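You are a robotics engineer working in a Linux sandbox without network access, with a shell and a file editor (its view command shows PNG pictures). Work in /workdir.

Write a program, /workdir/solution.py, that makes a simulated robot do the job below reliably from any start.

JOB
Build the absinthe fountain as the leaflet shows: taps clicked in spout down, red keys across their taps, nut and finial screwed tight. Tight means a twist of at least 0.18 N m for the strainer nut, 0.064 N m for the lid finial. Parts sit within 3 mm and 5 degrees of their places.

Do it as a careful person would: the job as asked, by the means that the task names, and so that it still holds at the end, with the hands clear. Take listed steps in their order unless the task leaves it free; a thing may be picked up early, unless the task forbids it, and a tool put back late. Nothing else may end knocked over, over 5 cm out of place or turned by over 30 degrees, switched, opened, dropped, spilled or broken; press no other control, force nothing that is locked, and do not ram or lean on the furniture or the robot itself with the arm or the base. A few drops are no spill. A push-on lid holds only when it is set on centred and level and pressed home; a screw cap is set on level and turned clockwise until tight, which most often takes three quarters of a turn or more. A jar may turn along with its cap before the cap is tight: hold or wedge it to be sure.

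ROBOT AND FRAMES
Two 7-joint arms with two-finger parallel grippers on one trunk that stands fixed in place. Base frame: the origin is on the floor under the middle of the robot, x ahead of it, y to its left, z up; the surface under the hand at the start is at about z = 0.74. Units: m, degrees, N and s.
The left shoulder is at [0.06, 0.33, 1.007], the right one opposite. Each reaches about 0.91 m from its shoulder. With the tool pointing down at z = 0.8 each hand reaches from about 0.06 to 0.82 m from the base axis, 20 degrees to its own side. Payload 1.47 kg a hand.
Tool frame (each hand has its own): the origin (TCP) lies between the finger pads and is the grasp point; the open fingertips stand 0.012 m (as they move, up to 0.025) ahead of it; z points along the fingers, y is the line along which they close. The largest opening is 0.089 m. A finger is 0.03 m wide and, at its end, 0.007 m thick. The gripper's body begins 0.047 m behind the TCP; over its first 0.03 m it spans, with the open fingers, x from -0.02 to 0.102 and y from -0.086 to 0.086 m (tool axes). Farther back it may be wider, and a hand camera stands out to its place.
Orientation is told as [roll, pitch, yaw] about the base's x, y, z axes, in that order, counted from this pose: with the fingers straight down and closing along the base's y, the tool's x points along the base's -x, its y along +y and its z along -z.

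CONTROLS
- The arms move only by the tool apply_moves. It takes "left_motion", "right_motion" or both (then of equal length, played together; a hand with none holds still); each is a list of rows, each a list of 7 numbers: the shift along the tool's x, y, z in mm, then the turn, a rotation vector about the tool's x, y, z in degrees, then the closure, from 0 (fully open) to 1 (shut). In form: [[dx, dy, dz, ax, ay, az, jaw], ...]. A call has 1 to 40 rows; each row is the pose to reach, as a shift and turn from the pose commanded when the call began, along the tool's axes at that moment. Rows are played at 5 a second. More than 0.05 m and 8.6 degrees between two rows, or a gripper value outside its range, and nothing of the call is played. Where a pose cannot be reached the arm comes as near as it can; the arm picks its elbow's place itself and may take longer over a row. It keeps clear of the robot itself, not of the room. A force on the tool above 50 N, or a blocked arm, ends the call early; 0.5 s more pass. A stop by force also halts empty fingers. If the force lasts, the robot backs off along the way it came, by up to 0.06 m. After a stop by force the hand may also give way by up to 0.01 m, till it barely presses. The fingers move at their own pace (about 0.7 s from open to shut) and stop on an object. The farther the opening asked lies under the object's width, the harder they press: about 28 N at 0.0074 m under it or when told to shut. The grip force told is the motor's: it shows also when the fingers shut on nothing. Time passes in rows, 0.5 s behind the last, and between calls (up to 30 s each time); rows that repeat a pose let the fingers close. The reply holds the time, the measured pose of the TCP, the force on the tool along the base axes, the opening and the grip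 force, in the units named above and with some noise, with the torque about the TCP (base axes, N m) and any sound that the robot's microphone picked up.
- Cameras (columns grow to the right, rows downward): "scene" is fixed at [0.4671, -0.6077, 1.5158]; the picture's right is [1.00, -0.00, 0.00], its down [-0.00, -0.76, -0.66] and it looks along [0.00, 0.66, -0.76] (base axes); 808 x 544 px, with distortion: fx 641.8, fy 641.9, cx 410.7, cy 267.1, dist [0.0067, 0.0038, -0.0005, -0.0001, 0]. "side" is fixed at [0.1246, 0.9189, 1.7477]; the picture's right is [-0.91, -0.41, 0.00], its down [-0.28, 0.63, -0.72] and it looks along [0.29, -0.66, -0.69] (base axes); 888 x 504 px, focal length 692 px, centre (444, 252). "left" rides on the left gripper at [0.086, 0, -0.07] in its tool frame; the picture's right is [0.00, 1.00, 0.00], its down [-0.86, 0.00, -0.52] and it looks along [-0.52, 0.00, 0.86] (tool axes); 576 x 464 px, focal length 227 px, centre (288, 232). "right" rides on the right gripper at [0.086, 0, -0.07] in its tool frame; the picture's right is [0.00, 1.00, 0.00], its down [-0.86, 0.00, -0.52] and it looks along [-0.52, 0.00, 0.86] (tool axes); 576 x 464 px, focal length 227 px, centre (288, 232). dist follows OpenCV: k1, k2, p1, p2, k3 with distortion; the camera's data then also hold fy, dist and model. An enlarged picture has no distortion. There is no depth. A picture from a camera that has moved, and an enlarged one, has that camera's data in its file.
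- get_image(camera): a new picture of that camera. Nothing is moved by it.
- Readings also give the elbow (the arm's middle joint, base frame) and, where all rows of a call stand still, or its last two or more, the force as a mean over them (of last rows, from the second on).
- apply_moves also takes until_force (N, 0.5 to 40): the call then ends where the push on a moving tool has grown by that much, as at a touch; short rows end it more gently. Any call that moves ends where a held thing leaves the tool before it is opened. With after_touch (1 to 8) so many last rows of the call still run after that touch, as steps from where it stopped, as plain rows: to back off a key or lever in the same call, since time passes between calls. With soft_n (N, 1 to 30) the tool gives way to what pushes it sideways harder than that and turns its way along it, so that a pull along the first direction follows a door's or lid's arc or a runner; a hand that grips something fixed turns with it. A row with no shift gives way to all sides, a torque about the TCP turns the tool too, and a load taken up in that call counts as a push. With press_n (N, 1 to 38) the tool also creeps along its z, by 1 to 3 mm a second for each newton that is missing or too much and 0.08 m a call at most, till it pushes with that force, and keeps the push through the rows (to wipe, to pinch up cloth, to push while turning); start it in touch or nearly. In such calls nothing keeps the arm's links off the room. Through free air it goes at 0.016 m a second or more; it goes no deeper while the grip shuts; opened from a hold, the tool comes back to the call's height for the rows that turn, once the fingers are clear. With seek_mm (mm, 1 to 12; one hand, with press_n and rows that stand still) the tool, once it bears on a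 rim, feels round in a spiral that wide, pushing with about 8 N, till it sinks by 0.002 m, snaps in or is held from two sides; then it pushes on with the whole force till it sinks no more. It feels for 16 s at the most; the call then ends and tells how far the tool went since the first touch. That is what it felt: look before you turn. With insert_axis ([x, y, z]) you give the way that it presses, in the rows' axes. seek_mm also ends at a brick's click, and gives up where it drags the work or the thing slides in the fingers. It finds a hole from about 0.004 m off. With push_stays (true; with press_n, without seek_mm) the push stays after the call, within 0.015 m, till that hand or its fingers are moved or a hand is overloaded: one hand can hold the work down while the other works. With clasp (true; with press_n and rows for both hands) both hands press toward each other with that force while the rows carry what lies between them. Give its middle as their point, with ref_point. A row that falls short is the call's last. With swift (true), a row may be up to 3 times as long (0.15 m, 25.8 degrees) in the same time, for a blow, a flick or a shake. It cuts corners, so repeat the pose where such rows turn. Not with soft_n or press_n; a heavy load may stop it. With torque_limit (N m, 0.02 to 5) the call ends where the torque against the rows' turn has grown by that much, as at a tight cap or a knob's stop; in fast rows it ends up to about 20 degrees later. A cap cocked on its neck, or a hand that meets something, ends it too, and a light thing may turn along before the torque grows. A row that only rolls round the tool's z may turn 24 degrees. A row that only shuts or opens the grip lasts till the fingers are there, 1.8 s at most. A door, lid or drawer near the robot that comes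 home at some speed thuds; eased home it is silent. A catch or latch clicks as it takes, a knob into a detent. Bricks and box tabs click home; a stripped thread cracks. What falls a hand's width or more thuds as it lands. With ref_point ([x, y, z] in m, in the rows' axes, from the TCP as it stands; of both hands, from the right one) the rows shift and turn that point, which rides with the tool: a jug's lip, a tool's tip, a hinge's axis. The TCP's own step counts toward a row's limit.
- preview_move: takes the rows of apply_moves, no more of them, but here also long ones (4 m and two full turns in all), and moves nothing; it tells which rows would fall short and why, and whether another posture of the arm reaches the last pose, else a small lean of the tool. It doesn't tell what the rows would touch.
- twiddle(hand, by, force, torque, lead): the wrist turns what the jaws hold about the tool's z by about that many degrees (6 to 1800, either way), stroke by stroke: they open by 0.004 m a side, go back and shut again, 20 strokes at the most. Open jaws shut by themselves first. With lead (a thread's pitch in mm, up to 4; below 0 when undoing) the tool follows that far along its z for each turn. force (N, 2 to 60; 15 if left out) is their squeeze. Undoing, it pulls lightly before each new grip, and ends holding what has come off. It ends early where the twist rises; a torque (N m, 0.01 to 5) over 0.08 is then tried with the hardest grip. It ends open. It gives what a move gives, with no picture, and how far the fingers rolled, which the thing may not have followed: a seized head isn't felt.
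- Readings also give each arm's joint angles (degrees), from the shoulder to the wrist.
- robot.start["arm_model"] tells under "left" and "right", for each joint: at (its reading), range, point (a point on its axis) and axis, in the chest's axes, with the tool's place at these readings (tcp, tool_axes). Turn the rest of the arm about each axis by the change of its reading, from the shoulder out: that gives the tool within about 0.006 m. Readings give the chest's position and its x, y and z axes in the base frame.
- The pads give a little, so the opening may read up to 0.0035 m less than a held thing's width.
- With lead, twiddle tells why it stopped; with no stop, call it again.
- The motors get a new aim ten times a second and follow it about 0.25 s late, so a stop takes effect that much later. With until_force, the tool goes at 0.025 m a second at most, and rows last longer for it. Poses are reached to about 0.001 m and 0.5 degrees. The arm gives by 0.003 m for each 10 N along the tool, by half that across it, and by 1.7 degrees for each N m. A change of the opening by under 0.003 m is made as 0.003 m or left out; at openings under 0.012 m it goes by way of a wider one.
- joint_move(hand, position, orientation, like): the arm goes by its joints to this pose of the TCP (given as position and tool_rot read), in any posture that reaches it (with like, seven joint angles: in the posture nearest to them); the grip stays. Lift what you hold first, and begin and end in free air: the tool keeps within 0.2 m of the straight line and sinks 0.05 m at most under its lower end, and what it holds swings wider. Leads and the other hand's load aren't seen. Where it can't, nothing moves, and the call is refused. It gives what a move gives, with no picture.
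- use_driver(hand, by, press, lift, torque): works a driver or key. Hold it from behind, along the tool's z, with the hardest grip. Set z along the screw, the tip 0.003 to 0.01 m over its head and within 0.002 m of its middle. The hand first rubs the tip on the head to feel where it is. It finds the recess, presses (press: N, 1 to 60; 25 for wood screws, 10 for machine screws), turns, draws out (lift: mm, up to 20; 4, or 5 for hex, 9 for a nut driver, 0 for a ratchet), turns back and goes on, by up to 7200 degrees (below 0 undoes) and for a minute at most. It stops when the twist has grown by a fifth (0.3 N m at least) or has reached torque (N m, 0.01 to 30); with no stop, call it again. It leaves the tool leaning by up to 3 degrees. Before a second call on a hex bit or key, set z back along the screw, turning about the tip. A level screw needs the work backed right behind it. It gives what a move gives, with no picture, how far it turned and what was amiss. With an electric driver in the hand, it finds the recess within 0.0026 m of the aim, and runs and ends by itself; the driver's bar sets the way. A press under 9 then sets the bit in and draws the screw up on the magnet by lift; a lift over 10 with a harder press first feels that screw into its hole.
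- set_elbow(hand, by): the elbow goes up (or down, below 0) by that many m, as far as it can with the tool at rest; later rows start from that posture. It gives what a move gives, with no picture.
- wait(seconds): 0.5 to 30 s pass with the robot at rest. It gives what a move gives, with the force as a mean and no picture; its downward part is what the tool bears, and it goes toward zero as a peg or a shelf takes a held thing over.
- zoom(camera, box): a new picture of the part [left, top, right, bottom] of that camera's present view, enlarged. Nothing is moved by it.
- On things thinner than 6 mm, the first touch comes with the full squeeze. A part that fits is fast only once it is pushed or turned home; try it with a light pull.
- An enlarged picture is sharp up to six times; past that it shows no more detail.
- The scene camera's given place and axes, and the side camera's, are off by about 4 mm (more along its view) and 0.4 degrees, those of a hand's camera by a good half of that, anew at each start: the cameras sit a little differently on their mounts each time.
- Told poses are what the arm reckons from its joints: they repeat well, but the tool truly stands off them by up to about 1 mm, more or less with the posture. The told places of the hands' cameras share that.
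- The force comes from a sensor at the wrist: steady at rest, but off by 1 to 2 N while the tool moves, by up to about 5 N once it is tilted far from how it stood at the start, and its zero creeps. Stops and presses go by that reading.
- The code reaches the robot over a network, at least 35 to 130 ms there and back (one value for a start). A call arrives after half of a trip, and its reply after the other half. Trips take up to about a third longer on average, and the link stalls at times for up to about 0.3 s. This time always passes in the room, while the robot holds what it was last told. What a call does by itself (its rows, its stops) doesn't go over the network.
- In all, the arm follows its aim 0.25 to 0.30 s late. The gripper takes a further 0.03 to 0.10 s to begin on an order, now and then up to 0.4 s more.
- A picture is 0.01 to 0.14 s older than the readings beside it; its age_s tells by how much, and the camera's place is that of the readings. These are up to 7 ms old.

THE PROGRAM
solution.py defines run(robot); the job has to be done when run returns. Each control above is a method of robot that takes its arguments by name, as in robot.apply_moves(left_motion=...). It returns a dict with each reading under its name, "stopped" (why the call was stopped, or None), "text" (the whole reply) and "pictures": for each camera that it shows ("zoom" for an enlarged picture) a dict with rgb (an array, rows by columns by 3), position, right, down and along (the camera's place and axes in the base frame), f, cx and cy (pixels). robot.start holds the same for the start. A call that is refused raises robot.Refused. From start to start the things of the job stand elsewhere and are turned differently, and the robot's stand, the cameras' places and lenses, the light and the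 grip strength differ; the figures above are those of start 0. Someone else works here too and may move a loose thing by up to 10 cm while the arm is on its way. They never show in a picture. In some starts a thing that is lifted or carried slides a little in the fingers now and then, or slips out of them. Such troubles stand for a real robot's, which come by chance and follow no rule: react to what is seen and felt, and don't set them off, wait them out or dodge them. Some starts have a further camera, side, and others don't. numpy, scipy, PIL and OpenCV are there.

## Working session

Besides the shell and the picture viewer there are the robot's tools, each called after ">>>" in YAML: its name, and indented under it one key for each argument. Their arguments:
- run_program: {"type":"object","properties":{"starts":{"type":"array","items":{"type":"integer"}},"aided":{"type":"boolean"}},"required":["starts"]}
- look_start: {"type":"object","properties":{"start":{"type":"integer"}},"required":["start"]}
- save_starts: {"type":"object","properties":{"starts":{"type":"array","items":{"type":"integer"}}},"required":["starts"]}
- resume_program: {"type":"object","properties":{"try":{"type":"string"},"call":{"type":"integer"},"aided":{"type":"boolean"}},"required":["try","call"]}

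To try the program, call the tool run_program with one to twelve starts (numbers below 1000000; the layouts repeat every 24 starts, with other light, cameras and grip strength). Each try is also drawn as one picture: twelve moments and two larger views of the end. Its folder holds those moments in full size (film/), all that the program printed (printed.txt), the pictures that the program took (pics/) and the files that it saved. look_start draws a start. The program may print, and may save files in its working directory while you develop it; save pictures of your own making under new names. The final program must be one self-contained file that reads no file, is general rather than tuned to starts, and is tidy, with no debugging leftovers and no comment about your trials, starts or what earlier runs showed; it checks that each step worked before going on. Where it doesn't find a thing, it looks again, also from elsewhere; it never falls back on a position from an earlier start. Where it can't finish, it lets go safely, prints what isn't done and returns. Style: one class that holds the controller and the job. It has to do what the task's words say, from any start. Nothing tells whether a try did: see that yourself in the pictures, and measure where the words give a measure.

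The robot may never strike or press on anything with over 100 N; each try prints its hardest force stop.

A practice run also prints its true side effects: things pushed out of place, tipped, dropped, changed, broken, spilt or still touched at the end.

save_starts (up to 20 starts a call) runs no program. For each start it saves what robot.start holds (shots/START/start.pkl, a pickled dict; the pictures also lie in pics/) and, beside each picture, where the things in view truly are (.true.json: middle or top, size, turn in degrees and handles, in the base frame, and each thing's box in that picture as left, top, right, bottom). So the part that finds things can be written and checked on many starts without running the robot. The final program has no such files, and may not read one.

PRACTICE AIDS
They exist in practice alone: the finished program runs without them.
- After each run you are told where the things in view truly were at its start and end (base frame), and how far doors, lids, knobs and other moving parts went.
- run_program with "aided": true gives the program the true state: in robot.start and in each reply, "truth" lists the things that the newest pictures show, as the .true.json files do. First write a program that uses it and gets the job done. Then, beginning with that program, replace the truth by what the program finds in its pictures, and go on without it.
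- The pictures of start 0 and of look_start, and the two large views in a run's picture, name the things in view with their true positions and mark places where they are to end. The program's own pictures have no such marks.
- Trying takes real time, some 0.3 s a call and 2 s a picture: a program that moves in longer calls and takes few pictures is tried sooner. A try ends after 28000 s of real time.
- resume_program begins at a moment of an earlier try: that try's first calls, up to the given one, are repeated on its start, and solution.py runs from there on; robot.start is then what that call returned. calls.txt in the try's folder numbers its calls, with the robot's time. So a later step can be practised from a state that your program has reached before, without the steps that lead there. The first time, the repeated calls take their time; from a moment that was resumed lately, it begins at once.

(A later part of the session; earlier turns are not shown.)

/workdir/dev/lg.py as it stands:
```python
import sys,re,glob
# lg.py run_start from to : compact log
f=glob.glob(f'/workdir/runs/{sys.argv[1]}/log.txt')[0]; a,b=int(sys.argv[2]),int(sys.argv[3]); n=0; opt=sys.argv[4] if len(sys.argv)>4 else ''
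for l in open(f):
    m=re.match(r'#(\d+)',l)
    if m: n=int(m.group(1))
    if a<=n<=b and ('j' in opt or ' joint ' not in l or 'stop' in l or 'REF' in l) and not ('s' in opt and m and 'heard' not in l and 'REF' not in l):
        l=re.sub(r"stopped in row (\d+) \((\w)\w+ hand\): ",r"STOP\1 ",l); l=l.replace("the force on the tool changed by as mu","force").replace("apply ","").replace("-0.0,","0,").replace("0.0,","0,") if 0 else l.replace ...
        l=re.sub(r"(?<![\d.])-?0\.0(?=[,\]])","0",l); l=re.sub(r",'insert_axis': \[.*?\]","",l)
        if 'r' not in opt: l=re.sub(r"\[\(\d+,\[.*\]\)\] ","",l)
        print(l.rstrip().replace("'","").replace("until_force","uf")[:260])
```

>>> run_program:
  starts: [13,28,30,31,36]
  aided: true

```text
start 13: the program ran to its end; ended at 3088 s after 1574 calls; force stops 0; side effects: none; picture: runs/057_start13/film.png
truly, at the start (base frame, m): stem sleeve middle [0.758, -0.362, 0.79], turned -139.0 degrees; tap hub middle [0.75, -0.127, 0.755], turned -100.0 degrees; tap key middle [0.361, -0.176, 0.756], turned 137.0 degrees; tap key middle [0.686, -0.166, 0.756], turned -154.0 degrees; tap key middle [0.522, -0.138, 0.756], turned -18.0 degrees; tap key middle [0.506, -0.176, 0.756], turned 158.0 degrees; bowl seal middle [0.482, -0.274, 0.744], turned 98.0 degrees; fountain bowl middle [0.712, 0.136, 0.782], turned -70.0 degrees; fountain lid middle [0.542, 0.267, 0.765], turned 178.0 degrees; drip tap middle [0.476, 0.127, 0.761], turned -100.0 degrees; drip tap middle [0.467, 0.075, 0.761], turned -100.0 degrees; drip tap middle [0.458, 0.024, 0.761], turned -100.0 degrees; drip tap middle [0.449, -0.027, 0.761], turned -100.0 degrees; strainer nut middle [0.623, -0.293, 0.752], turned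 -115.0 degrees; lid finial middle [0.436, -0.351, 0.751], turned -170.0 degrees; tap holder middle [0.468, 0.049, 0.748], turned -100.0 degrees
truly, at the end (base frame, m): stem sleeve middle [0.635, -0.056, 0.83], turned -156.0 degrees; tap hub middle [0.635, -0.056, 0.895], turned -58.0 degrees; tap key middle [0.695, -0.018, 0.906], turned -58.0 degrees; tap key middle [0.673, -0.116, 0.906], turned 32.0 degrees; tap key middle [0.575, -0.094, 0.906], turned 122.0 degrees; tap key middle [0.597, 0.004, 0.906], turned -146.0 degrees; bowl seal middle [0.635, -0.055, 0.914], turned -53.0 degrees; fountain bowl middle [0.635, -0.056, 0.961], turned -161.0 degrees; fountain lid middle [0.634, -0.057, 1.022], turned 85.0 degrees; drip tap middle [0.685, -0.024, 0.889], turned 122.0 degrees; drip tap middle [0.603, -0.006, 0.889], turned -148.0 degrees; drip tap middle [0.585, -0.088, 0.889], turned -58.0 degrees; drip tap middle [0.667, -0.106, 0.889], turned 32.0 degrees; strainer nut middle [0.635, -0.056, 0.957], turned -111.0 degrees; lid finial middle [0.634, -0.057, 1.053], turned 119.0 degrees; carrying post middle [0.42, 0.385, 0.825], turned 90.0 degrees
214 s: the sleeve sits: 1.1 mm, 0.5 degrees
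346 s: the hub sits: 1.6 mm, 0.1 degrees
482 s: the tap is off its seat: 6.6 mm, 1.1 degrees
507 s: the tap sits: 1.0 mm, 0.3 degrees
633 s: the tap is off its seat: 3.3 mm, 0.3 degrees
657 s: the tap sits: 1.5 mm, 0.7 degrees
833 s: the tap sits: 0.6 mm, 1.2 degrees
981 s: the tap sits: 1.1 mm, 0.8 degrees
1067 s: the hub is in the middle of its play
1216 s: the key sits: 0.4 mm, 1.9 degrees
1285 s: the key sits: 0.6 mm, 1.9 degrees
1373 s: the key sits: 2.0 mm, 2.0 degrees
1445 s: the key sits: 1.6 mm, 0.1 degrees
1512 s: the seal sits: 0.5 mm, 0.3 degrees
1588 s: the bowl sits: 3.0 mm, 0.2 degrees
1942 s: the nut is tight at 0.28 N m
1956 s: the nut sits: 1.4 mm, 1.5 degrees
2076 s: the lid sits: 1.1 mm, 0.1 degrees
2314 s: the finial is tight at 0.19 N m
2332 s: the finial sits: 0.9 mm, 0.1 degrees
2400 s: the key sits: 1.8 mm, 0.2 degrees
2421 s: the key is off its seat: 4.7 mm, 3.0 degrees
2431 s: no hand can get at the key
2610 s: the fountain doesn't turn freely
2740 s: the key sits: 1.3 mm, 2.0 degrees
2765 s: the key sits: 0.6 mm, 2.0 degrees
2791 s: the key sits: 1.2 mm, 1.1 degrees
2816 s: the key sits: 0.5 mm, 1.3 degrees
2873 s: the fountain doesn't turn freely
3008 s: the key sits: 1.1 mm, 1.1 degrees
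3031 s: the key sits: 0.8 mm, 0.9 degrees
3055 s: the key sits: 1.0 mm, 0.6 degrees
3076 s: the key sits: 0.4 mm, 0.6 degrees
3088 s: the fountain is built
calls 1528 real 4287 cpu 1045

start 28: the program ran to its end; ended at 2657 s after 1441 calls; force stops 0; side effects: none; picture: runs/057_start28/film.png
truly, at the start (base frame, m): stem sleeve middle [0.755, 0.083, 0.79], turned 53.0 degrees; tap hub middle [0.715, -0.256, 0.755], turned 108.0 degrees; tap key middle [0.557, -0.11, 0.756], turned -80.0 degrees; tap key middle [0.504, 0.089, 0.756], turned 47.0 degrees; tap key middle [0.691, -0.129, 0.756], turned 142.0 degrees; tap key middle [0.49, -0.132, 0.756], turned 76.0 degrees; bowl seal middle [0.584, -0.183, 0.744], turned -6.0 degrees; fountain bowl middle [0.682, 0.237, 0.782], turned 176.0 degrees; fountain lid middle [0.545, 0.344, 0.765], turned 89.0 degrees; drip tap middle [0.439, 0.303, 0.761], turned -90.0 degrees; drip tap middle [0.439, 0.251, 0.761], turned -90.0 degrees; drip tap middle [0.439, 0.199, 0.761], turned -90.0 degrees; drip tap middle [0.439, 0.147, 0.761], turned -90.0 degrees; strainer nut middle [0.717, -0.046, 0.752], turned 38.0 degrees; lid finial middle [0.658, -0.072, 0.751], turned 2.0 degrees; key holder middle [0.42, -0.045, 0.748], turned -90.0 degrees
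truly, at the end (base frame, m): stem sleeve middle [0.617, 0.092, 0.83], turned 65.0 degrees; tap hub middle [0.617, 0.092, 0.895], turned 166.0 degrees; tap key middle [0.601, 0.023, 0.906], turned -14.0 degrees; tap key middle [0.634, 0.161, 0.906], turned -13.0 degrees; tap key middle [0.549, 0.109, 0.906], turned 77.0 degrees; tap key middle [0.687, 0.076, 0.906], turned 78.0 degrees; bowl seal middle [0.617, 0.092, 0.914], turned -5.0 degrees; fountain bowl middle [0.617, 0.091, 0.961], turned 134.0 degrees; fountain lid middle [0.619, 0.091, 1.022], turned 30.0 degrees; drip tap middle [0.631, 0.15, 0.889], turned 166.0 degrees; drip tap middle [0.603, 0.035, 0.889], turned -14.0 degrees; drip tap middle [0.56, 0.106, 0.889], turned -104.0 degrees; drip tap middle [0.675, 0.078, 0.889], turned 76.0 degrees; strainer nut middle [0.617, 0.092, 0.957], turned 84.0 degrees; lid finial middle [0.619, 0.091, 1.053], turned -141.0 degrees; carrying post middle [0.42, 0.535, 0.825], turned 90.0 degrees
215 s: the sleeve sits: 1.3 mm, 0.2 degrees
335 s: the hub sits: 1.3 mm, 0.8 degrees
481 s: the tap sits: 1.9 mm, 0.3 degrees
615 s: the tap sits: 0.3 mm, 0.4 degrees
730 s: the tap sits: 2.2 mm, 0.5 degrees
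868 s: the tap sits: 0.5 mm, 0.5 degrees
953 s: the hub is in the middle of its play
1045 s: the key sits: 1.1 mm, 0.4 degrees
1134 s: the key sits: 0.4 mm, 0.3 degrees
1209 s: the key sits: 0.3 mm, 1.0 degrees
1287 s: the key sits: 0.5 mm, 0.4 degrees
1359 s: the seal sits: 0.4 mm, 0.3 degrees
1441 s: the bowl sits: 0.9 mm, 0.2 degrees
1809 s: the nut is tight at 0.36 N m
1824 s: the nut sits: 2.4 mm, 0.6 degrees
1944 s: the lid sits: 0.3 mm, 0.2 degrees
2230 s: the finial is tight at 0.22 N m
2248 s: the finial sits: 0.5 mm, 0.4 degrees
2319 s: the key sits: 0.3 mm, 0.9 degrees
2340 s: the key sits: 0.7 mm, 0.3 degrees
2366 s: the key sits: 0.5 mm, 0.5 degrees
2393 s: the key sits: 0.6 mm, 0.2 degrees
2448 s: the fountain doesn't turn freely
2584 s: the key sits: 0.5 mm, 1.5 degrees
2606 s: the key sits: 0.4 mm, 0.3 degrees
2626 s: the key sits: 0.4 mm, 0.4 degrees
2646 s: the key sits: 0.6 mm, 0.1 degrees
2657 s: the fountain is built
calls 1398 real 3625 cpu 693

start 30: the program ran to its end; ended at 2901 s after 1533 calls; force stops 0; side effects: none; picture: runs/057_start30/film.png
truly, at the start (base frame, m): stem sleeve middle [0.59, -0.311, 0.79], turned 42.0 degrees; tap hub middle [0.655, 0.103, 0.755], turned 155.0 degrees; tap key middle [0.787, -0.214, 0.756], turned -76.0 degrees; tap key middle [0.808, -0.323, 0.756], turned 28.0 degrees; tap key middle [0.526, -0.314, 0.762], turned 166.0 degrees; tap key middle [0.847, -0.221, 0.756], turned -85.0 degrees; bowl seal middle [0.605, -0.133, 0.744], turned 141.0 degrees; fountain bowl middle [0.813, 0.167, 0.782], turned -122.0 degrees; fountain lid middle [0.65, 0.278, 0.765], turned -98.0 degrees; drip tap middle [0.516, 0.16, 0.761], turned -81.0 degrees; drip tap middle [0.524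, 0.108, 0.761], turned -81.0 degrees; drip tap middle [0.533, 0.057, 0.761], turned -81.0 degrees; drip tap middle [0.541, 0.006, 0.761], turned -81.0 degrees; strainer nut middle [0.678, -0.211, 0.752], turned 159.0 degrees; lid finial middle [0.68, -0.266, 0.751], turned 140.0 degrees; tap holder middle [0.534, 0.084, 0.748], turned -81.0 degrees
truly, at the end (base frame, m): stem sleeve middle [0.686, -0.061, 0.83], turned 26.0 degrees; tap hub middle [0.685, -0.061, 0.895], turned 68.0 degrees; tap key middle [0.659, -0.127, 0.906], turned -21.0 degrees; tap key middle [0.712, 0.005, 0.906], turned 160.0 degrees; tap key middle [0.619, -0.035, 0.906], turned -111.0 degrees; tap key middle [0.752, -0.087, 0.906], turned -109.0 degrees; bowl seal middle [0.685, -0.06, 0.914], turned 50.0 degrees; fountain bowl middle [0.686, -0.06, 0.961], turned -165.0 degrees; fountain lid middle [0.687, -0.061, 1.022], turned -175.0 degrees; drip tap middle [0.63, -0.039, 0.889], turned -112.0 degrees; drip tap middle [0.663, -0.116, 0.889], turned -22.0 degrees; drip tap middle [0.708, -0.006, 0.889], turned 158.0 degrees; drip tap middle [0.74, -0.083, 0.889], turned 68.0 degrees; strainer nut middle [0.685, -0.061, 0.957], turned -98.0 degrees; lid finial middle [0.687, -0.061, 1.053], turned -161.0 degrees; carrying post middle [0.52, 0.385, 0.825], turned 90.0 degrees
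263 s: the sleeve sits: 0.9 mm, 0.1 degrees
369 s: the hub sits: 2.7 mm, 0.1 degrees
511 s: the tap sits: 1.0 mm, 0.8 degrees
636 s: the tap sits: 0.7 mm, 0.4 degrees
761 s: the tap sits: 1.0 mm, 0.4 degrees
898 s: the tap sits: 0.7 mm, 0.4 degrees
949 s: the hub doesn't turn freely
1228 s: the hub is in the middle of its play
1323 s: the key sits: 0.4 mm, 0.4 degrees
1442 s: the key sits: 1.0 mm, 1.9 degrees
1517 s: the key sits: 0.7 mm, 0.8 degrees
1589 s: the key sits: 0.8 mm, 0.6 degrees
1671 s: the seal sits: 0.9 mm, 0.4 degrees
1753 s: the bowl sits: 0.4 mm, 0.4 degrees
2105 s: the nut is tight at 0.26 N m
2118 s: the nut sits: 1.0 mm, 0.4 degrees
2232 s: the lid sits: 0.7 mm, 0.2 degrees
2485 s: the finial is tight at 0.22 N m
2500 s: the finial sits: 0.5 mm, 0.6 degrees
2568 s: the key sits: 0.6 mm, 1.2 degrees
2592 s: the key sits: 0.5 mm, 0.4 degrees
2617 s: the key sits: 0.5 mm, 0.1 degrees
2639 s: the key sits: 0.8 mm, 0.2 degrees
2693 s: the fountain doesn't turn freely
2818 s: the key sits: 0.9 mm, 2.9 degrees
2842 s: the key sits: 0.8 mm, 1.3 degrees
2867 s: the key sits: 0.6 mm, 1.4 degrees
2889 s: the key sits: 0.4 mm, 1.2 degrees
2901 s: the fountain is built
calls 1490 real 4193 cpu 887

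start 31: the program ran to its end; ended at 2534 s after 1403 calls; force stops 0; side effects: none; picture: runs/057_start31/film.png
truly, at the start (base frame, m): stem sleeve middle [0.774, -0.115, 0.79], turned 165.0 degrees; tap hub middle [0.696, -0.055, 0.755], turned 29.0 degrees; tap key middle [0.412, 0.097, 0.756], turned 114.0 degrees; tap key middle [0.627, -0.094, 0.756], turned -21.0 degrees; tap key middle [0.599, -0.156, 0.756], turned -95.0 degrees; tap key middle [0.751, -0.229, 0.756], turned -23.0 degrees; bowl seal middle [0.648, -0.158, 0.744], turned -86.0 degrees; fountain bowl middle [0.762, 0.249, 0.782], turned -130.0 degrees; fountain lid middle [0.569, 0.408, 0.765], turned -15.0 degrees; drip tap middle [0.477, 0.277, 0.761], turned -84.0 degrees; drip tap middle [0.482, 0.226, 0.761], turned -84.0 degrees; drip tap middle [0.488, 0.174, 0.761], turned -84.0 degrees; drip tap middle [0.494, 0.122, 0.761], turned -84.0 degrees; strainer nut middle [0.883, -0.2, 0.752], turned -114.0 degrees; lid finial middle [0.418, -0.003, 0.751], turned -98.0 degrees; tap holder middle [0.491, 0.2, 0.748], turned -84.0 degrees
truly, at the end (base frame, m): stem sleeve middle [0.668, 0.089, 0.83], turned 170.0 degrees; tap hub middle [0.668, 0.088, 0.895], turned 84.0 degrees; tap key middle [0.675, 0.159, 0.906], turned 174.0 degrees; tap key middle [0.661, 0.018, 0.906], turned -6.0 degrees; tap key middle [0.739, 0.081, 0.906], turned -95.0 degrees; tap key middle [0.597, 0.096, 0.906], turned -96.0 degrees; bowl seal middle [0.668, 0.088, 0.914], turned -77.0 degrees; fountain bowl middle [0.668, 0.089, 0.961], turned -152.0 degrees; fountain lid middle [0.669, 0.089, 1.022], turned -70.0 degrees; drip tap middle [0.661, 0.029, 0.889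], turned -6.0 degrees; drip tap middle [0.674, 0.147, 0.889], turned 174.0 degrees; drip tap middle [0.609, 0.095, 0.889], turned -96.0 degrees; drip tap middle [0.727, 0.082, 0.889], turned 84.0 degrees; strainer nut middle [0.667, 0.088, 0.957], turned -56.0 degrees; lid finial middle [0.669, 0.089, 1.053], turned -154.0 degrees; carrying post middle [0.47, 0.535, 0.825], turned 90.0 degrees
264 s: the sleeve sits: 0.6 mm, 0.4 degrees
373 s: the hub sits: 2.2 mm, 1.1 degrees
507 s: the tap sits: 1.9 mm, 0.6 degrees
632 s: the tap sits: 1.5 mm, 0.3 degrees
741 s: the tap sits: 1.6 mm, 0.5 degrees
867 s: the tap sits: 0.4 mm, 0.5 degrees
952 s: the hub is in the middle of its play
1055 s: the key sits: 0.5 mm, 0.3 degrees
1134 s: the key sits: 0.4 mm, 0.4 degrees
1218 s: the key sits: 0.6 mm, 0.3 degrees
1286 s: the key sits: 0.6 mm, 0.3 degrees
1353 s: the seal sits: 0.9 mm, 0.3 degrees
1422 s: the bowl sits: 0.5 mm, 0.3 degrees
1752 s: the nut is tight at 0.40 N m
1765 s: the nut sits: 0.4 mm, 0.6 degrees
1886 s: the lid sits: 1.6 mm, 0.2 degrees
2107 s: the finial is tight at 0.14 N m
2120 s: the finial sits: 0.3 mm, 0.3 degrees
2198 s: the key sits: 0.4 mm, 0.3 degrees
2223 s: the key sits: 0.5 mm, 0.7 degrees
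2246 s: the key sits: 0.5 mm, 0.2 degrees
2267 s: the key sits: 0.3 mm, 0.6 degrees
2319 s: the fountain doesn't turn freely
2453 s: the key sits: 0.9 mm, 0.6 degrees
2474 s: the key sits: 0.4 mm, 0.2 degrees
2498 s: the key sits: 0.3 mm, 0.2 degrees
2523 s: the key sits: 0.3 mm, 0.3 degrees
2534 s: the fountain is built
calls 1360 real 3553 cpu 765

start 36: the program ran to its end; ended at 2760 s after 1502 calls; force stops 0; side effects: none; picture: runs/057_start36/film.png
truly, at the start (base frame, m): stem sleeve middle [0.766, -0.164, 0.79], turned -176.0 degrees; tap hub middle [0.626, -0.105, 0.755], turned -164.0 degrees; tap key middle [0.825, 0.04, 0.756], turned 179.0 degrees; tap key middle [0.85, -0.218, 0.756], turned -57.0 degrees; tap key middle [0.487, -0.273, 0.756], turned -137.0 degrees; tap key middle [0.567, 0.059, 0.756], turned -1.0 degrees; bowl seal middle [0.564, -0.192, 0.744], turned 11.0 degrees; fountain bowl middle [0.738, 0.22, 0.782], turned 151.0 degrees; fountain lid middle [0.596, 0.283, 0.765], turned 93.0 degrees; drip tap middle [0.479, 0.232, 0.761], turned -95.0 degrees; drip tap middle [0.474, 0.181, 0.761], turned -95.0 degrees; drip tap middle [0.47, 0.129, 0.761], turned -95.0 degrees; drip tap middle [0.465, 0.077, 0.761], turned -95.0 degrees; strainer nut middle [0.631, -0.244, 0.752], turned 93.0 degrees; lid finial middle [0.767, 0.088, 0.751], turned 113.0 degrees; tap holder middle [0.478, 0.154, 0.748], turned -95.0 degrees
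truly, at the end (base frame, m): stem sleeve middle [0.664, 0.044, 0.83], turned -177.0 degrees; tap hub middle [0.664, 0.043, 0.895], turned -105.0 degrees; tap key middle [0.646, -0.025, 0.906], turned 165.0 degrees; tap key middle [0.733, 0.025, 0.906], turned -104.0 degrees; tap key middle [0.595, 0.062, 0.906], turned 75.0 degrees; tap key middle [0.683, 0.112, 0.906], turned -15.0 degrees; bowl seal middle [0.664, 0.043, 0.914], turned 10.0 degrees; fountain bowl middle [0.665, 0.043, 0.961], turned 105.0 degrees; fountain lid middle [0.667, 0.042, 1.022], turned 60.0 degrees; drip tap middle [0.679, 0.101, 0.889], turned 165.0 degrees; drip tap middle [0.607, 0.059, 0.889], turned -105.0 degrees; drip tap middle [0.648, -0.014, 0.889], turned -15.0 degrees; drip tap middle [0.721, 0.028, 0.889], turned 75.0 degrees; strainer nut middle [0.664, 0.043, 0.957], turned 122.0 degrees; lid finial middle [0.667, 0.042, 1.056], turned -176.0 degrees; carrying post middle [0.47, 0.485, 0.825], turned 90.0 degrees
265 s: the sleeve sits: 1.1 mm, 0.2 degrees
370 s: the hub sits: 2.5 mm, 0.3 degrees
508 s: the tap sits: 1.1 mm, 0.5 degrees
637 s: the tap sits: 0.6 mm, 0.7 degrees
755 s: the tap sits: 0.8 mm, 0.1 degrees
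884 s: the tap sits: 0.7 mm, 0.3 degrees
963 s: the hub is in the middle of its play
1070 s: the key sits: 0.7 mm, 1.0 degrees
1136 s: the key sits: 0.5 mm, 0.3 degrees
1210 s: the key sits: 0.2 mm, 1.0 degrees
1297 s: the key sits: 1.2 mm, 0.2 degrees
1371 s: the seal sits: 0.7 mm, 0.4 degrees
1447 s: the bowl sits: 1.6 mm, 0.1 degrees
1540 s: the right hand closed to 26 mm instead of 22
2011 s: the nut is tight at 0.31 N m
2038 s: the nut sits: 1.0 mm, 0.5 degrees
2150 s: the lid sits: 1.2 mm, 0.1 degrees
2350 s: the finial is tight at 0.16 N m
2363 s: the finial sits: 2.8 mm, 0.0 degrees
2435 s: the key sits: 1.9 mm, 0.9 degrees
2457 s: the key sits: 2.5 mm, 0.4 degrees
2480 s: the key sits: 0.3 mm, 0.9 degrees
2502 s: the key sits: 1.0 mm, 0.4 degrees
2556 s: the fountain doesn't turn freely
2686 s: the key sits: 0.4 mm, 0.7 degrees
2708 s: the key sits: 0.5 mm, 0.4 degrees
2728 s: the key sits: 1.2 mm, 1.2 degrees
2750 s: the key sits: 0.2 mm, 0.9 degrees
2760 s: the fountain is built
calls 1459 real 3661 cpu 924
```

```bash
cd /workdir && for s in 13 28; do echo "--- $s"; grep "^X\|^==" runs/057_start$s/log.txt | cut -c1-220 | tail -30; done
```

```text
--- 13
== step key at call 1309 clock 2610.4 real 3727 cpu 804
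== step key at call 1347 clock 2690.0 real 3878 cpu 901
== #1360 2740s the key sits: 1.3 mm, 2.0 degrees
X #1360 approve hub -37.0 [0.626, -0.058] keys [0, 0, 2, 0] | foot -122 sleeve -135 bowl -140 nut -90 lid 118 finial 152
== step key at call 1360 clock 2739.9 real 3912 cpu 904
== #1374 2765s the key sits: 0.6 mm, 2.0 degrees
X #1374 approve hub -37.0 [0.626, -0.058] keys [0, 0, 2, 0] | foot -122 sleeve -135 bowl -140 nut -90 lid 118 finial 152
== step key at call 1374 clock 2764.9 real 3931 cpu 907
== #1388 2791s the key sits: 1.2 mm, 1.1 degrees
X #1388 approve hub -37.0 [0.626, -0.058] keys [0, 0, 2, 0] | foot -122 sleeve -135 bowl -140 nut -90 lid 118 finial 152
== step key at call 1388 clock 2790.6 real 3954 cpu 911
== #1401 2816s the key sits: 0.5 mm, 1.3 degrees
X #1401 approve hub -37.0 [0.626, -0.058] keys [0, 0, 2, 0] | foot -122 sleeve -135 bowl -140 nut -90 lid 118 finial 152
X #1406 pre-sweep_round hub -37.0 [0.626, -0.058] keys [0, 0, 2, 0] | sleeve -135 bowl -140 nut -90 lid 118 finial 152
== #1430 2873s SETBACK the fountain doesn't turn freely
== step key at call 1430 clock 2873.0 real 4033 cpu 917
== step key at call 1469 clock 2955.2 real 4194 cpu 1031
== #1483 3008s the key sits: 1.1 mm, 1.1 degrees
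X #1483 approve hub -58.0 [0.635, -0.056] keys [0, 2, 0, 0] | foot -143 sleeve -156 bowl -161 nut -111 lid 85 finial 119
== step key at call 1483 clock 3007.5 real 4227 cpu 1034
== #1497 3031s the key sits: 0.8 mm, 0.9 degrees
X #1497 approve hub -58.0 [0.635, -0.056] keys [0, 2, 0, 0] | foot -143 sleeve -156 bowl -161 nut -111 lid 85 finial 119
== step key at call 1497 clock 3031.1 real 4245 cpu 1038
== #1512 3055s the key sits: 1.0 mm, 0.6 degrees
X #1512 approve hub -58.0 [0.635, -0.056] keys [0, 2, 0, 0] | foot -143 sleeve -156 bowl -161 nut -111 lid 85 finial 119
== step key at call 1512 clock 3055.1 real 4264 cpu 1041
== #1524 3076s the key sits: 0.4 mm, 0.6 degrees
X #1524 approve hub -58.0 [0.635, -0.056] keys [0, 2, 0, 0] | foot -143 sleeve -156 bowl -161 nut -111 lid 85 finial 119
== #1528 3088s the fountain is built
X #1528 end hub -58.0 [0.635, -0.056] keys [0, 2, 0, 0] | sleeve -156 bowl -161 nut -111 lid 85 finial 119
--- 28
X #1212 approve hub 180.0 [0.62, 0.09] keys [0, 0, 0, -1] | foot -90 sleeve 75 bowl 147 nut 97 lid 57 finial -114
== step key at call 1221 clock 2267.8 real 3219 cpu 583
== #1235 2319s the key sits: 0.3 mm, 0.9 degrees
X #1235 approve hub 180.0 [0.62, 0.09] keys [0, 0, 0, 0] | foot -90 sleeve 75 bowl 147 nut 97 lid 57 finial -114
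== step key at call 1235 clock 2319.0 real 3254 cpu 587
== #1249 2340s the key sits: 0.7 mm, 0.3 degrees
X #1249 approve hub 180.0 [0.62, 0.09] keys [0, 0, 0, 0] | foot -90 sleeve 75 bowl 147 nut 97 lid 57 finial -114
== step key at call 1249 clock 2340.3 real 3271 cpu 590
== #1264 2366s the key sits: 0.5 mm, 0.5 degrees
X #1264 approve hub 180.0 [0.62, 0.09] keys [0, 0, 0, 0] | foot -90 sleeve 75 bowl 147 nut 97 lid 57 finial -114
== step key at call 1264 clock 2366.0 real 3293 cpu 594
== #1279 2393s the key sits: 0.6 mm, 0.2 degrees
X #1279 approve hub 180.0 [0.62, 0.09] keys [0, 0, 0, 0] | sleeve 75 bowl 147 nut 97 lid 57 finial -114
X #1284 pre-sweep_round hub 180.0 [0.62, 0.09] keys [0, 0, 0, 0] | sleeve 75 bowl 147 nut 97 lid 57 finial -114
== #1307 2448s SETBACK the fountain doesn't turn freely
== step key at call 1307 clock 2448.0 real 3383 cpu 603
== step key at call 1345 clock 2530.2 real 3530 cpu 676
== #1358 2584s the key sits: 0.5 mm, 1.5 degrees
X #1358 approve hub 166.0 [0.617, 0.092] keys [2, 1, 1, 0] | foot -99 sleeve 65 bowl 134 nut 84 lid 30 finial -141
== step key at call 1358 clock 2583.6 real 3566 cpu 682
== #1371 2606s the key sits: 0.4 mm, 0.3 degrees
X #1371 approve hub 166.0 [0.617, 0.092] keys [2, 1, 1, 0] | foot -99 sleeve 65 bowl 134 nut 84 lid 30 finial -141
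== step key at call 1371 clock 2606.2 real 3585 cpu 685
== #1383 2626s the key sits: 0.4 mm, 0.4 degrees
X #1383 approve hub 166.0 [0.617, 0.092] keys [2, 1, 1, 0] | foot -99 sleeve 65 bowl 134 nut 84 lid 30 finial -141
== step key at call 1383 clock 2625.7 real 3602 cpu 689
== #1394 2646s the key sits: 0.6 mm, 0.1 degrees
X #1394 approve hub 166.0 [0.617, 0.092] keys [2, 1, 1, 0] | sleeve 65 bowl 134 nut 84 lid 30 finial -141
== #1398 2657s the fountain is built
X #1398 end hub 166.0 [0.617, 0.092] keys [2, 1, 1, 0] | sleeve 65 bowl 134 nut 84 lid 30 finial -141
```

```bash
cd /workdir && wc -l src/*.py && cat dev/x_watch.py
```

```text
   252 src/a_geometry.py
   132 src/b_robot.py
   158 src/c_parts.py
   161 src/d_vision.py
   217 src/d_wide.py
   234 src/e_planning.py
   215 src/f_builder.py
   231 src/g_looking.py
   266 src/h_handling.py
   187 src/i_seating.py
   270 src/j_job.py
  2323 total
def yaws(b):
    T = b.robot._r.get_image(camera="scene")["truth"]; T = T.get("things", []) if isinstance(T, dict) else T
    d = {}
    for t in T:
        n = t["name"].split()[-1]; m = t.get("centre") or t.get("top")
        if n in ("key", "hub", "nut", "bowl", "foot", "sleeve", "lid", "finial") and m[2] > 0.8 and np.linalg.norm((np.array(m) - b.foot.pose[:3, 3])[:2]) < 0.09:
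            if n == "key": n += str(int(round(heading(np.array(m) - b.foot.pose[:3, 3]) / 90)) % 4)
            d[n] = (t["yaw"], m)
    return d
def show(b, tag):
    d = yaws(b); h = d.get("hub", (np.nan, [0, 0]))
    log(f"X #{b.robot.n} {tag} hub {h[0]} {h[1][:2]} keys {[round((d['key%d' % k][0] - h[0] + 45) % 90 - 45) if 'key%d' % k in d and h[0] == h[0] else None for k in range(4)]} | " + " ".join(f"{n} {d[n][0]:.0f}" for n in ("foot", "sleeve", "bowl", "nut", "lid", "finial") if n in d))
def hook(name, before=False):
    f = getattr(Dev, name)
    def g(self, *a, **k):
        on = sum(t.built for t in self.all("key")) > 0
        if on and before: show(self, "pre-" + name)
        r = f(self, *a, **k)
        if on: show(self, name)
        return r
    setattr(Dev, name, g)
for n in ("feed", "sweep_round", "turn_tight", "hold_down", "square_hub"): hook(n, True)
for n in ("approve", "start_thread", "set_right"): hook(n)
def main(b):
    b.build()
    if not b.undone():
        b.doubt = 0
        try: b.turn_fountain()
        except Setback as e: b.report(e); b.surveyed = False
        b.build()
    b.stand_clear(); show(b, "end")
```

```bash
cd /workdir && cat src/j_job.py
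```

```text
    # ------------------------------------------------------------ screwing

    def hub_drift(self):
        """How far the hub has turned since it was set in the middle of its play; infinite if that is more than the play allows."""
        drift = np.inf if self.square is None else wrap(heading(self.foot.pose[:3, 0]) - self.square)
        return drift if abs(drift) < HUB_PLAY / 2 + 1 else np.inf

    def feel_play(self, stance, slack):
        """Pushes a spout to both ends of the hub's play. Gives the angle at which the hand stands then, and that of the middle."""
        hand, centre, at, ends = stance.hand, self.foot.pose[:3, 3], 0.0, []
        self.rest()
        zero = self.twist(hand, self.foot)
        for sense in (-1, 1):
            while sense * at < 18 and sense * (zero - self.twist(hand, self.foot)) < 0.17:
                at += sense
                if self.play({hand: [about(centre, at) @ stance.tool] * 3}):
                    raise Setback(f"the {hand} hand was stopped at the spout")
            ends.append(wrap(heading(self.tool(hand)[:3, 3] - centre) - heading(stance.tool[:3, 3] - centre)))
        if ends[1] - ends[0] - slack < HUB_PLAY - 2.5:
            raise Setback("the hub doesn't turn freely")
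        return at, ends[1] - slack / 2 - HUB_PLAY / 2

    def at_spouts(self, swings):
        """The stances with open pads round a spout from which the hand can swing about the stem by these angles, easiest first."""
        found = []
        for tap in self.all("tap"):
            chosen = [grip for grip in grips("tap", [tap.pose], self.supports()) if grip.width < 10 and grip.tool[0, 2] > 0.6]
            found += self.options("tap", chosen, tap.pose @ shift(-5), about(self.foot.pose[:3, 3], np.array(swings)), tap).values()
        if not found:
            raise Setback("no hand can get at a spout")
        return sorted(found, key=lambda stance: stance.cost + self.doubt * self.random.random())

    def square_hub(self):
        """The hub has play on the stem. Brings it to the middle of that."""
        centre, stance = self.foot.pose[:3, 3], self.at_spouts([-18, 18])[0]
        self.approach(stance)
        self.reach_round(stance.hand, stance.tool, stance.grip)
        slack = spout_slack(stance.grip)
        at, midway = self.feel_play(stance, slack) if self.hub_drift() == np.inf else (0.0, -self.hub_drift())
        for goal in (midway + np.sign(midway - at) * slack / 2, midway):
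            self.play({stance.hand: swung(stance.tool, centre, at, goal, 1)})
            at = goal
        self.release(stance.hand)
        self.relocate(self.foot, about(centre, at) @ self.foot.pose)
        self.read_foot()
        self.square = heading(self.foot.pose[:3, 0])
        self.report("the hub is in the middle of its play")

    def plan_sweep(self, sweep):
        """A stance to push a spout so many degrees clockwise, and one in which the other hand goes round with the finial; or None."""
        centre, finial = self.foot.pose[:3, 3], self.all("finial")[0]
        for push in self.at_spouts([-10]):
            hand, other = push.hand, OTHER[push.hand]
            swing = arc(hand, push.joints[0], centre, gripper(opening_for(push.grip)), self.world(hand, *self.fountain()), (-1,))
            if swing.last > -sweep:
                continue
            pusher = [arm_skin(hand, joints, opening_for(push.grip)) for joints in swing.postures[:sweep // 10 + 1]]
            world, chosen = self.world(other, finial, extra=pusher + swept(push)), grips("finial", [finial.pose], self.supports())
            for pivot in sorted(stances(other, chosen, finial.pose @ ROUND, [], world).values(), key=lambda stance: stance.cost):
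                room_to_turn = arc(other, pivot.joints[0], centre, gripper(opening_for(pivot.grip)), world)
                if room_to_turn.first - room_to_turn.last >= sweep:
                    return Record(push=push, pivot=pivot, sweep=sweep, ahead=max(room_to_turn.last + sweep, 0))
        return None

    def sweep_round(self, plan):
        """Turns the whole fountain: one hand pushes a spout round while the other keeps the top in its place."""
        centre, push, pivot = self.foot.pose[:3, 3], plan.push, plan.pivot
        self.approach(pivot)
        self.reach_round(pivot.hand, pivot.tool, pivot.grip)
        self.play({pivot.hand: swung(pivot.tool, centre, 0, plan.ahead, 8)})
        self.approach(push)
        self.reach_round(push.hand, push.tool, push.grip)
        self.set_jaws(pivot.hand, 0)
        stopped = self.play({hand: swung(self.aim[hand], centre, 0, -plan.sweep, 2.4) for hand in HANDS}, until_force=12)
        self.play({push.hand: swung(self.aim[push.hand], centre, 0, spout_slack(push.grip) / 2, 1)})
        reached = heading(self.tool(push.hand)[:3, 3] - centre) - heading(push.tool[:3, 3] - centre)
        self.relocate(self.foot, about(centre, reached) @ self.foot.pose)
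        for hand in (push.hand, pivot.hand):
            self.release(hand)
        if stopped:
            raise Setback("the fountain doesn't turn freely")
        self.read_foot()

    def turn_fountain(self):
        """Turns the fountain by a quarter, so that its far tap comes within reach."""
        left = 90
        for key in self.all("key"):
            key.done = False
        while left:
            self.make_way()
            plan = next(filter(None, (self.plan_sweep(sweep) for sweep in range(left, 0, -30))), None)
            if not plan:
                raise Setback("the hands can't turn the fountain")
            self.sweep_round(plan)
            left -= plan.sweep
        self.report("the fountain is turned by a quarter")

    def plan_turning(self, thing):
        """The stance that gives the longest strokes on a screwed part; for the finial, the other hand holds the lid down."""
        place, parent, found = place_of(thing.seat), thing.seat.parent, []
        chosen = grips(thing.kind, [place], self.supports())
        for hand in HANDS:
            other, steady = OTHER[hand], None
            if parent.kind == "lid":
                sides = pose(parent.pose[:3, 3], rot(2, SIDE[other] * np.array([75, 90, 105, 120])))
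                steady = easiest(stances(other, PRESSES, sides, [], self.world(other)).values())
                if not steady:
                    continue
            world = self.world(hand, thing, extra=swept(steady) if steady else ())
            for stance in stances(hand, chosen, place @ ROUND, [shift(z=10)], world).values():
                stance.steady, stance.arc = steady, arc(hand, stance.joints[0], place[:3, 3], gripper(opening_for(stance.grip)), world)
                stance.cost += 400 / (stance.arc.first - stance.arc.last + 1) + (steady.cost if steady else 0) + self.doubt * self.random.random()
                stance.joints = np.vstack([stance.joints, stance.arc.postures[::2]])
                found.append(stance)
        best = easiest(found)
        if not best or best.arc.first - best.arc.last < 30:
            raise Setback(f"no hand has room to turn the {thing.kind}")
        return best

    def hold_down(self, stance, tool):
        """Lays shut fingers on the lid and keeps them pressed there."""
        hand = stance.hand
        self.approach(stance)
        self.set_jaws(hand, 0)
        self.grips[hand] = stance.grip
        self.move(hand, tool, step=5 * MM, until_force=5)
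        if not self.move(hand, shift(z=-15) @ tool, step=1.5 * MM, until_force=3):
            raise Setback("the lid isn't felt")
        self.press(hand, [self.aim[hand]] * 5, 8, push_stays=True)

    def turn_tight(self, stance, thing):
        """Turns a gripped part clockwise, stroke by stroke, till it is tight. The stroke that draws it home goes through in one."""
        hand, swing, thread = stance.hand, stance.arc, THREADS[thing.kind]
        tool, span, at, met, idle = self.aim[hand], swing.first - swing.last, 0.0, False, []
        lead = max(span - thread.rush - thread.pull - 3, 25)

        def jaws(opening):
            """Opens or shuts the jaws; the axis of the strokes gives way to the force that the grip brings."""
            before = self.force(hand)
            self.set_jaws(hand, opening)
            return pose(0.15 * MM * (before - self.force(hand)) * (1 if opening else -1))

        for _ in range(int(720 * thread.turns / span) + 8):
            ahead = 360 * thread.turns - thing.turned
            home = met or (thread.rush and -15 < ahead < lead + 5)
            if home:
                by = min(span, thread.pull if met else ahead + thread.rush)
            else:
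                by = min(span, ahead - lead) if thread.rush and ahead > 0 else span
            if not (met and at - by >= swing.last):
                change = jaws(opening_for(stance.grip))
                idle.append((1, at / 100, self.twist(hand, thing)))
                self.play({hand: swung(tool, thing.pose[:3, 3], at, swing.first, 22)}, swift=True)
                idle.append((1, swing.first / 100, self.twist(hand, thing)))
                change, at = jaws(0) @ change, swing.first
                tool, thing.pose = change @ tool, change @ thing.pose
                self.check_grip(hand)
            lower = shift(z=-thread.pitch * np.clip(ahead, 0, by) / 360)
            tool, thing.pose = lower @ tool, lower @ thing.pose
            options = {"swift": True} if home else {"torque_limit": 1.2 * thread.tight}
            stopped = self.play({hand: swung(tool, thing.pose[:3, 3], at, at - by, 22 if home else 8.4)}, **options)
            reached = heading(self.aim[hand][:3, :3] @ tool[0, :3])
            zero = np.linalg.lstsq(np.array(idle)[:, :2], np.array(idle)[:, 2], rcond=0.05)[0] @ (1, reached / 100)
            twist = self.twist(hand, thing) - zero
            thing.turned, at = thing.turned + at - reached, reached
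            if home and twist > 1.1 * thread.tight + 0.04:
                self.report(f"the {thing.kind} is tight at {twist:.2f} N m")
                return
            met = stopped or twist > 0.3 * thread.tight + 0.025
        raise Setback(f"the {thing.kind} doesn't get tight")

    def tighten(self, thing):
        """Screws a part home that sits on its stud."""
        stance = self.plan_turning(thing)
        planned = place_of(thing.seat)[:3, 3]
        self.approach(stance)
        self.inspect(thing, stance)
        if stance.steady:
            self.hold_down(stance.steady, pose(place_of(thing.seat)[:3, 3] - planned) @ stance.steady.tool)
        else:
            self.park(OTHER[stance.hand])
        self.close_on(stance.hand, pose(thing.pose[:3, 3] - planned) @ stance.tool, stance.grip)
        self.turn_tight(stance, thing)
        for hand in (stance.hand, OTHER[stance.hand]):
            self.release(hand)
        if not self.approve(thing, stance, strict=False):
            raise Setback(f"the {thing.kind} is tight before it is home")
        if not self.undone():
            for key in self.all("key"):
                key.done = False
        self.read_foot()

    # ------------------------------------------------------------ the job

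    def undone(self):
        """The kinds of which a part is still to be fitted, in the leaflet's order."""
        return [kind for kind in LEAFLET if sum(thing.done for thing in self.all(kind)) < COUNT.get(kind, 1)]

    def free_hands(self, keep=None):
        """Lets go of what is fixed, and sets down what is carried unless it is of the kind to keep and safely held."""
        for hand in HANDS:
            if not self.held[hand]:
                self.release(hand)
        for hand, hold in list(self.held.items()):
            if hold and (hold.thing.kind != keep or self.shaky(hand)):
                self.make_way()
                if not self.set_down(hold.thing):
                    raise Setback(f"there is no place to set the {hold.thing.kind} down")

    def hub_is_due(self, kind):
        """Whether the hub is to be squared now: before the keys go in, and again before the nut clamps it if it has drifted."""
        if kind == "key":
            return self.square is None and len(self.loose("key")) == COUNT["key"]
        return kind == "nut" and not self.loose("nut") and abs(self.hub_drift()) > 3.8

    def step(self, kind):
        """Does the next thing that this kind needs."""
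        unfinished = [thing for thing in self.all(kind) if thing.built and not thing.done]
        if not self.surveyed and not any(self.held.values()):
            self.survey()
            self.read_foot()
            self.surveyed = True
        elif self.out_of_reach and self.undone() == ["key"] and not any(self.held.values()):
            self.out_of_reach = False
            self.turn_fountain()
        elif self.hub_is_due(kind) and not any(self.held.values()) and self.doubt < 1.5:
            self.make_way()
            self.square_hub()
        elif not unfinished:
            if len(self.fountain()) <= 3 and self.doubt < 1.5 and not any(self.held.values()):
                self.make_room()
            self.put_on(kind)
        else:
            self.make_way()
            (self.tighten if kind in THREADS else self.reseat)(unfinished[int(2 * self.doubt) % len(unfinished)])

    def build(self):
        """Works through the leaflet. After a setback it looks afresh and tries otherwise, till its patience with a part is spent."""
        setbacks = Counter()
        while self.undone():
            kind = self.undone()[0]
            part = kind, sum(thing.done for thing in self.things), sum(thing.built for thing in self.all("key"))
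            if setbacks[part] >= 7:
                break
            self.doubt = 0.5 * setbacks[part]
            try:
                self.free_hands(keep=kind if setbacks[part] % 3 else None)
                self.step(kind)
            except Setback as setback:
                self.report(setback)
                setbacks[part] += 1
                self.surveyed, self.out_of_reach = False, isinstance(setback, OutOfReach) and kind == "key"

    def stand_clear(self):
        """Frees and parks the hands, and tells how the job stands."""
        for action in (self.free_hands, self.free_hands, self.make_way):
            try:
                action()
            except Setback as setback:
                self.report(setback)
        self.report("not done: " + ", ".join(self.undone()) if self.undone() else "the fountain is built")


def run(robot):
    builder = FountainBuilder(robot)
    try:
        builder.build()
    finally:
        builder.stand_clear()
```

```bash
cd /workdir && python3 dev/lg.py 057_start28 1284 1310 | cut -c1-230
```

```text
X #1284 pre-sweep_round hub 180.0 [0.62, 0.09] keys [0, 0, 0, 0] | sleeve 75 bowl 147 nut 97 lid 57 finial -114
#1285 2410.8  l p=[359.9,479.7,1120.3] r=[0.1,10.1,-160.2] F=[-0.6,0.5,-0.3] M=[-0.07,-0.1,-0.02] w=50.4
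#1288 2414.6  l p=[609.6,96.2,1116.7] r=[-0.1,10.2,149.7] F=[-0.4,0.5,0] M=[-0.09,-0.07,0] w=50.4
#1289 2415.8  l p=[609.6,96.3,1116.6] r=[-0.1,10.2,149.8] F=[-0.5,0.6,0.1] M=[-0.11,-0.08,0] w=37.7
#1290 2418.4 {uf: 6} l p=[617.5,92.0,1070.1] r=[-0.1,10.1,149.8] F=[-0.1,0.4,-0.2] M=[-0.06,-0.03,0] w=37.7
#1291 2419.8 {uf: 6} l p=[618.6,91.4,1062.8] r=[-0.1,10.2,149.8] F=[-0.7,0.8,-0.2] M=[-0.13,-0.11,0] w=37.7
#1292 2420.9  l p=[618.8,91.5,1062.7] r=[0,10.2,159.5] F=[-0.4,0.3,-0.6] M=[-0.05,-0.08,-0.02] w=37.7
#1293 2422.3  r p=[360.0,-478.9,1119.5] r=[0.2,10.0,159.9] F=[-1.1,-0.1,-0.7] M=[0.01,-0.18,0.04] w=49.9
#1297 2429.1  r p=[619.6,-68.6,930.3] r=[-0.2,55.1,-90.4] F=[-0.7,-0.5,0] M=[0.11,-0.08,-0.11] w=49.9
#1298 2430.8  r p=[619.5,-68.6,930.5] r=[-0.2,55.1,-90.4] F=[-0.7,-0.4,-0.2] M=[0.12,-0.08,-0.11] w=20.0
#1299 2433.5 {uf: 6} r p=[619.9,-29.8,903.7] r=[-0.2,55.1,-90.4] F=[-0.8,0,-0.2] M=[0.09,-0.09,-0.13] w=20.0
#1300 2434.9 {uf: 6} r p=[620.2,-23.2,899.1] r=[-0.2,55.1,-90.4] F=[-0.8,0,0] M=[0.07,-0.09,-0.13] w=20.0
#1301 2436.3  l p=[618.4,90.9,1062.8] r=[0,10.2,159.4] F=[-0.3,0.4,0] M=[-0.08,-0.05,-0.02] w=22.9
#1302 2439.6 {uf: 12} l p=[617.6,92.9,1064.4] r=[0.2,9.6,132.9] F=[-3.7,1.8,0.5] M=[0,0.02,-0.04] w=22.9 | r p=[577.2,-18.7,901.3] r=[1.5,55.1,-117.5] F=[-1.3,-0.2,0.1] M=[0.07,-0.16,-0.08] w=20.0 STOP14 force
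#1303 2441.2  r p=[585.8,-22.5,901.4] r=[1.5,55.1,-113.6] F=[-1.2,-0.1,-0.6] M=[0.11,-0.19,-0.1] w=20.0
#1304 2442.3  r p=[585.6,-22.3,901.4] r=[1.5,55.1,-113.6] F=[-1.1,-0.2,-0.5] M=[0.12,-0.17,-0.09] w=20.0
#1305 2444.5  r p=[564.9,-67.0,935.5] r=[1.5,55.1,-113.7] F=[-1.1,-0.6,-0.3] M=[0.11,-0.16,-0.07] w=20.0
#1306 2445.7  l p=[618.0,93.0,1064.4] r=[0.2,9.5,132.9] F=[-0.3,0.3,-0.1] M=[-0.04,-0.05,-0.01] w=36.9
#1307 2448.0  l p=[610.9,100.2,1123.4] r=[0.2,9.6,132.9] F=[-0.2,0.2,-0.4] M=[-0.03,-0.04,-0.01] w=37.2
== #1307 2448s SETBACK the fountain doesnt turn freely
== step key at call 1307 clock 2448.0 real 3383 cpu 603
```

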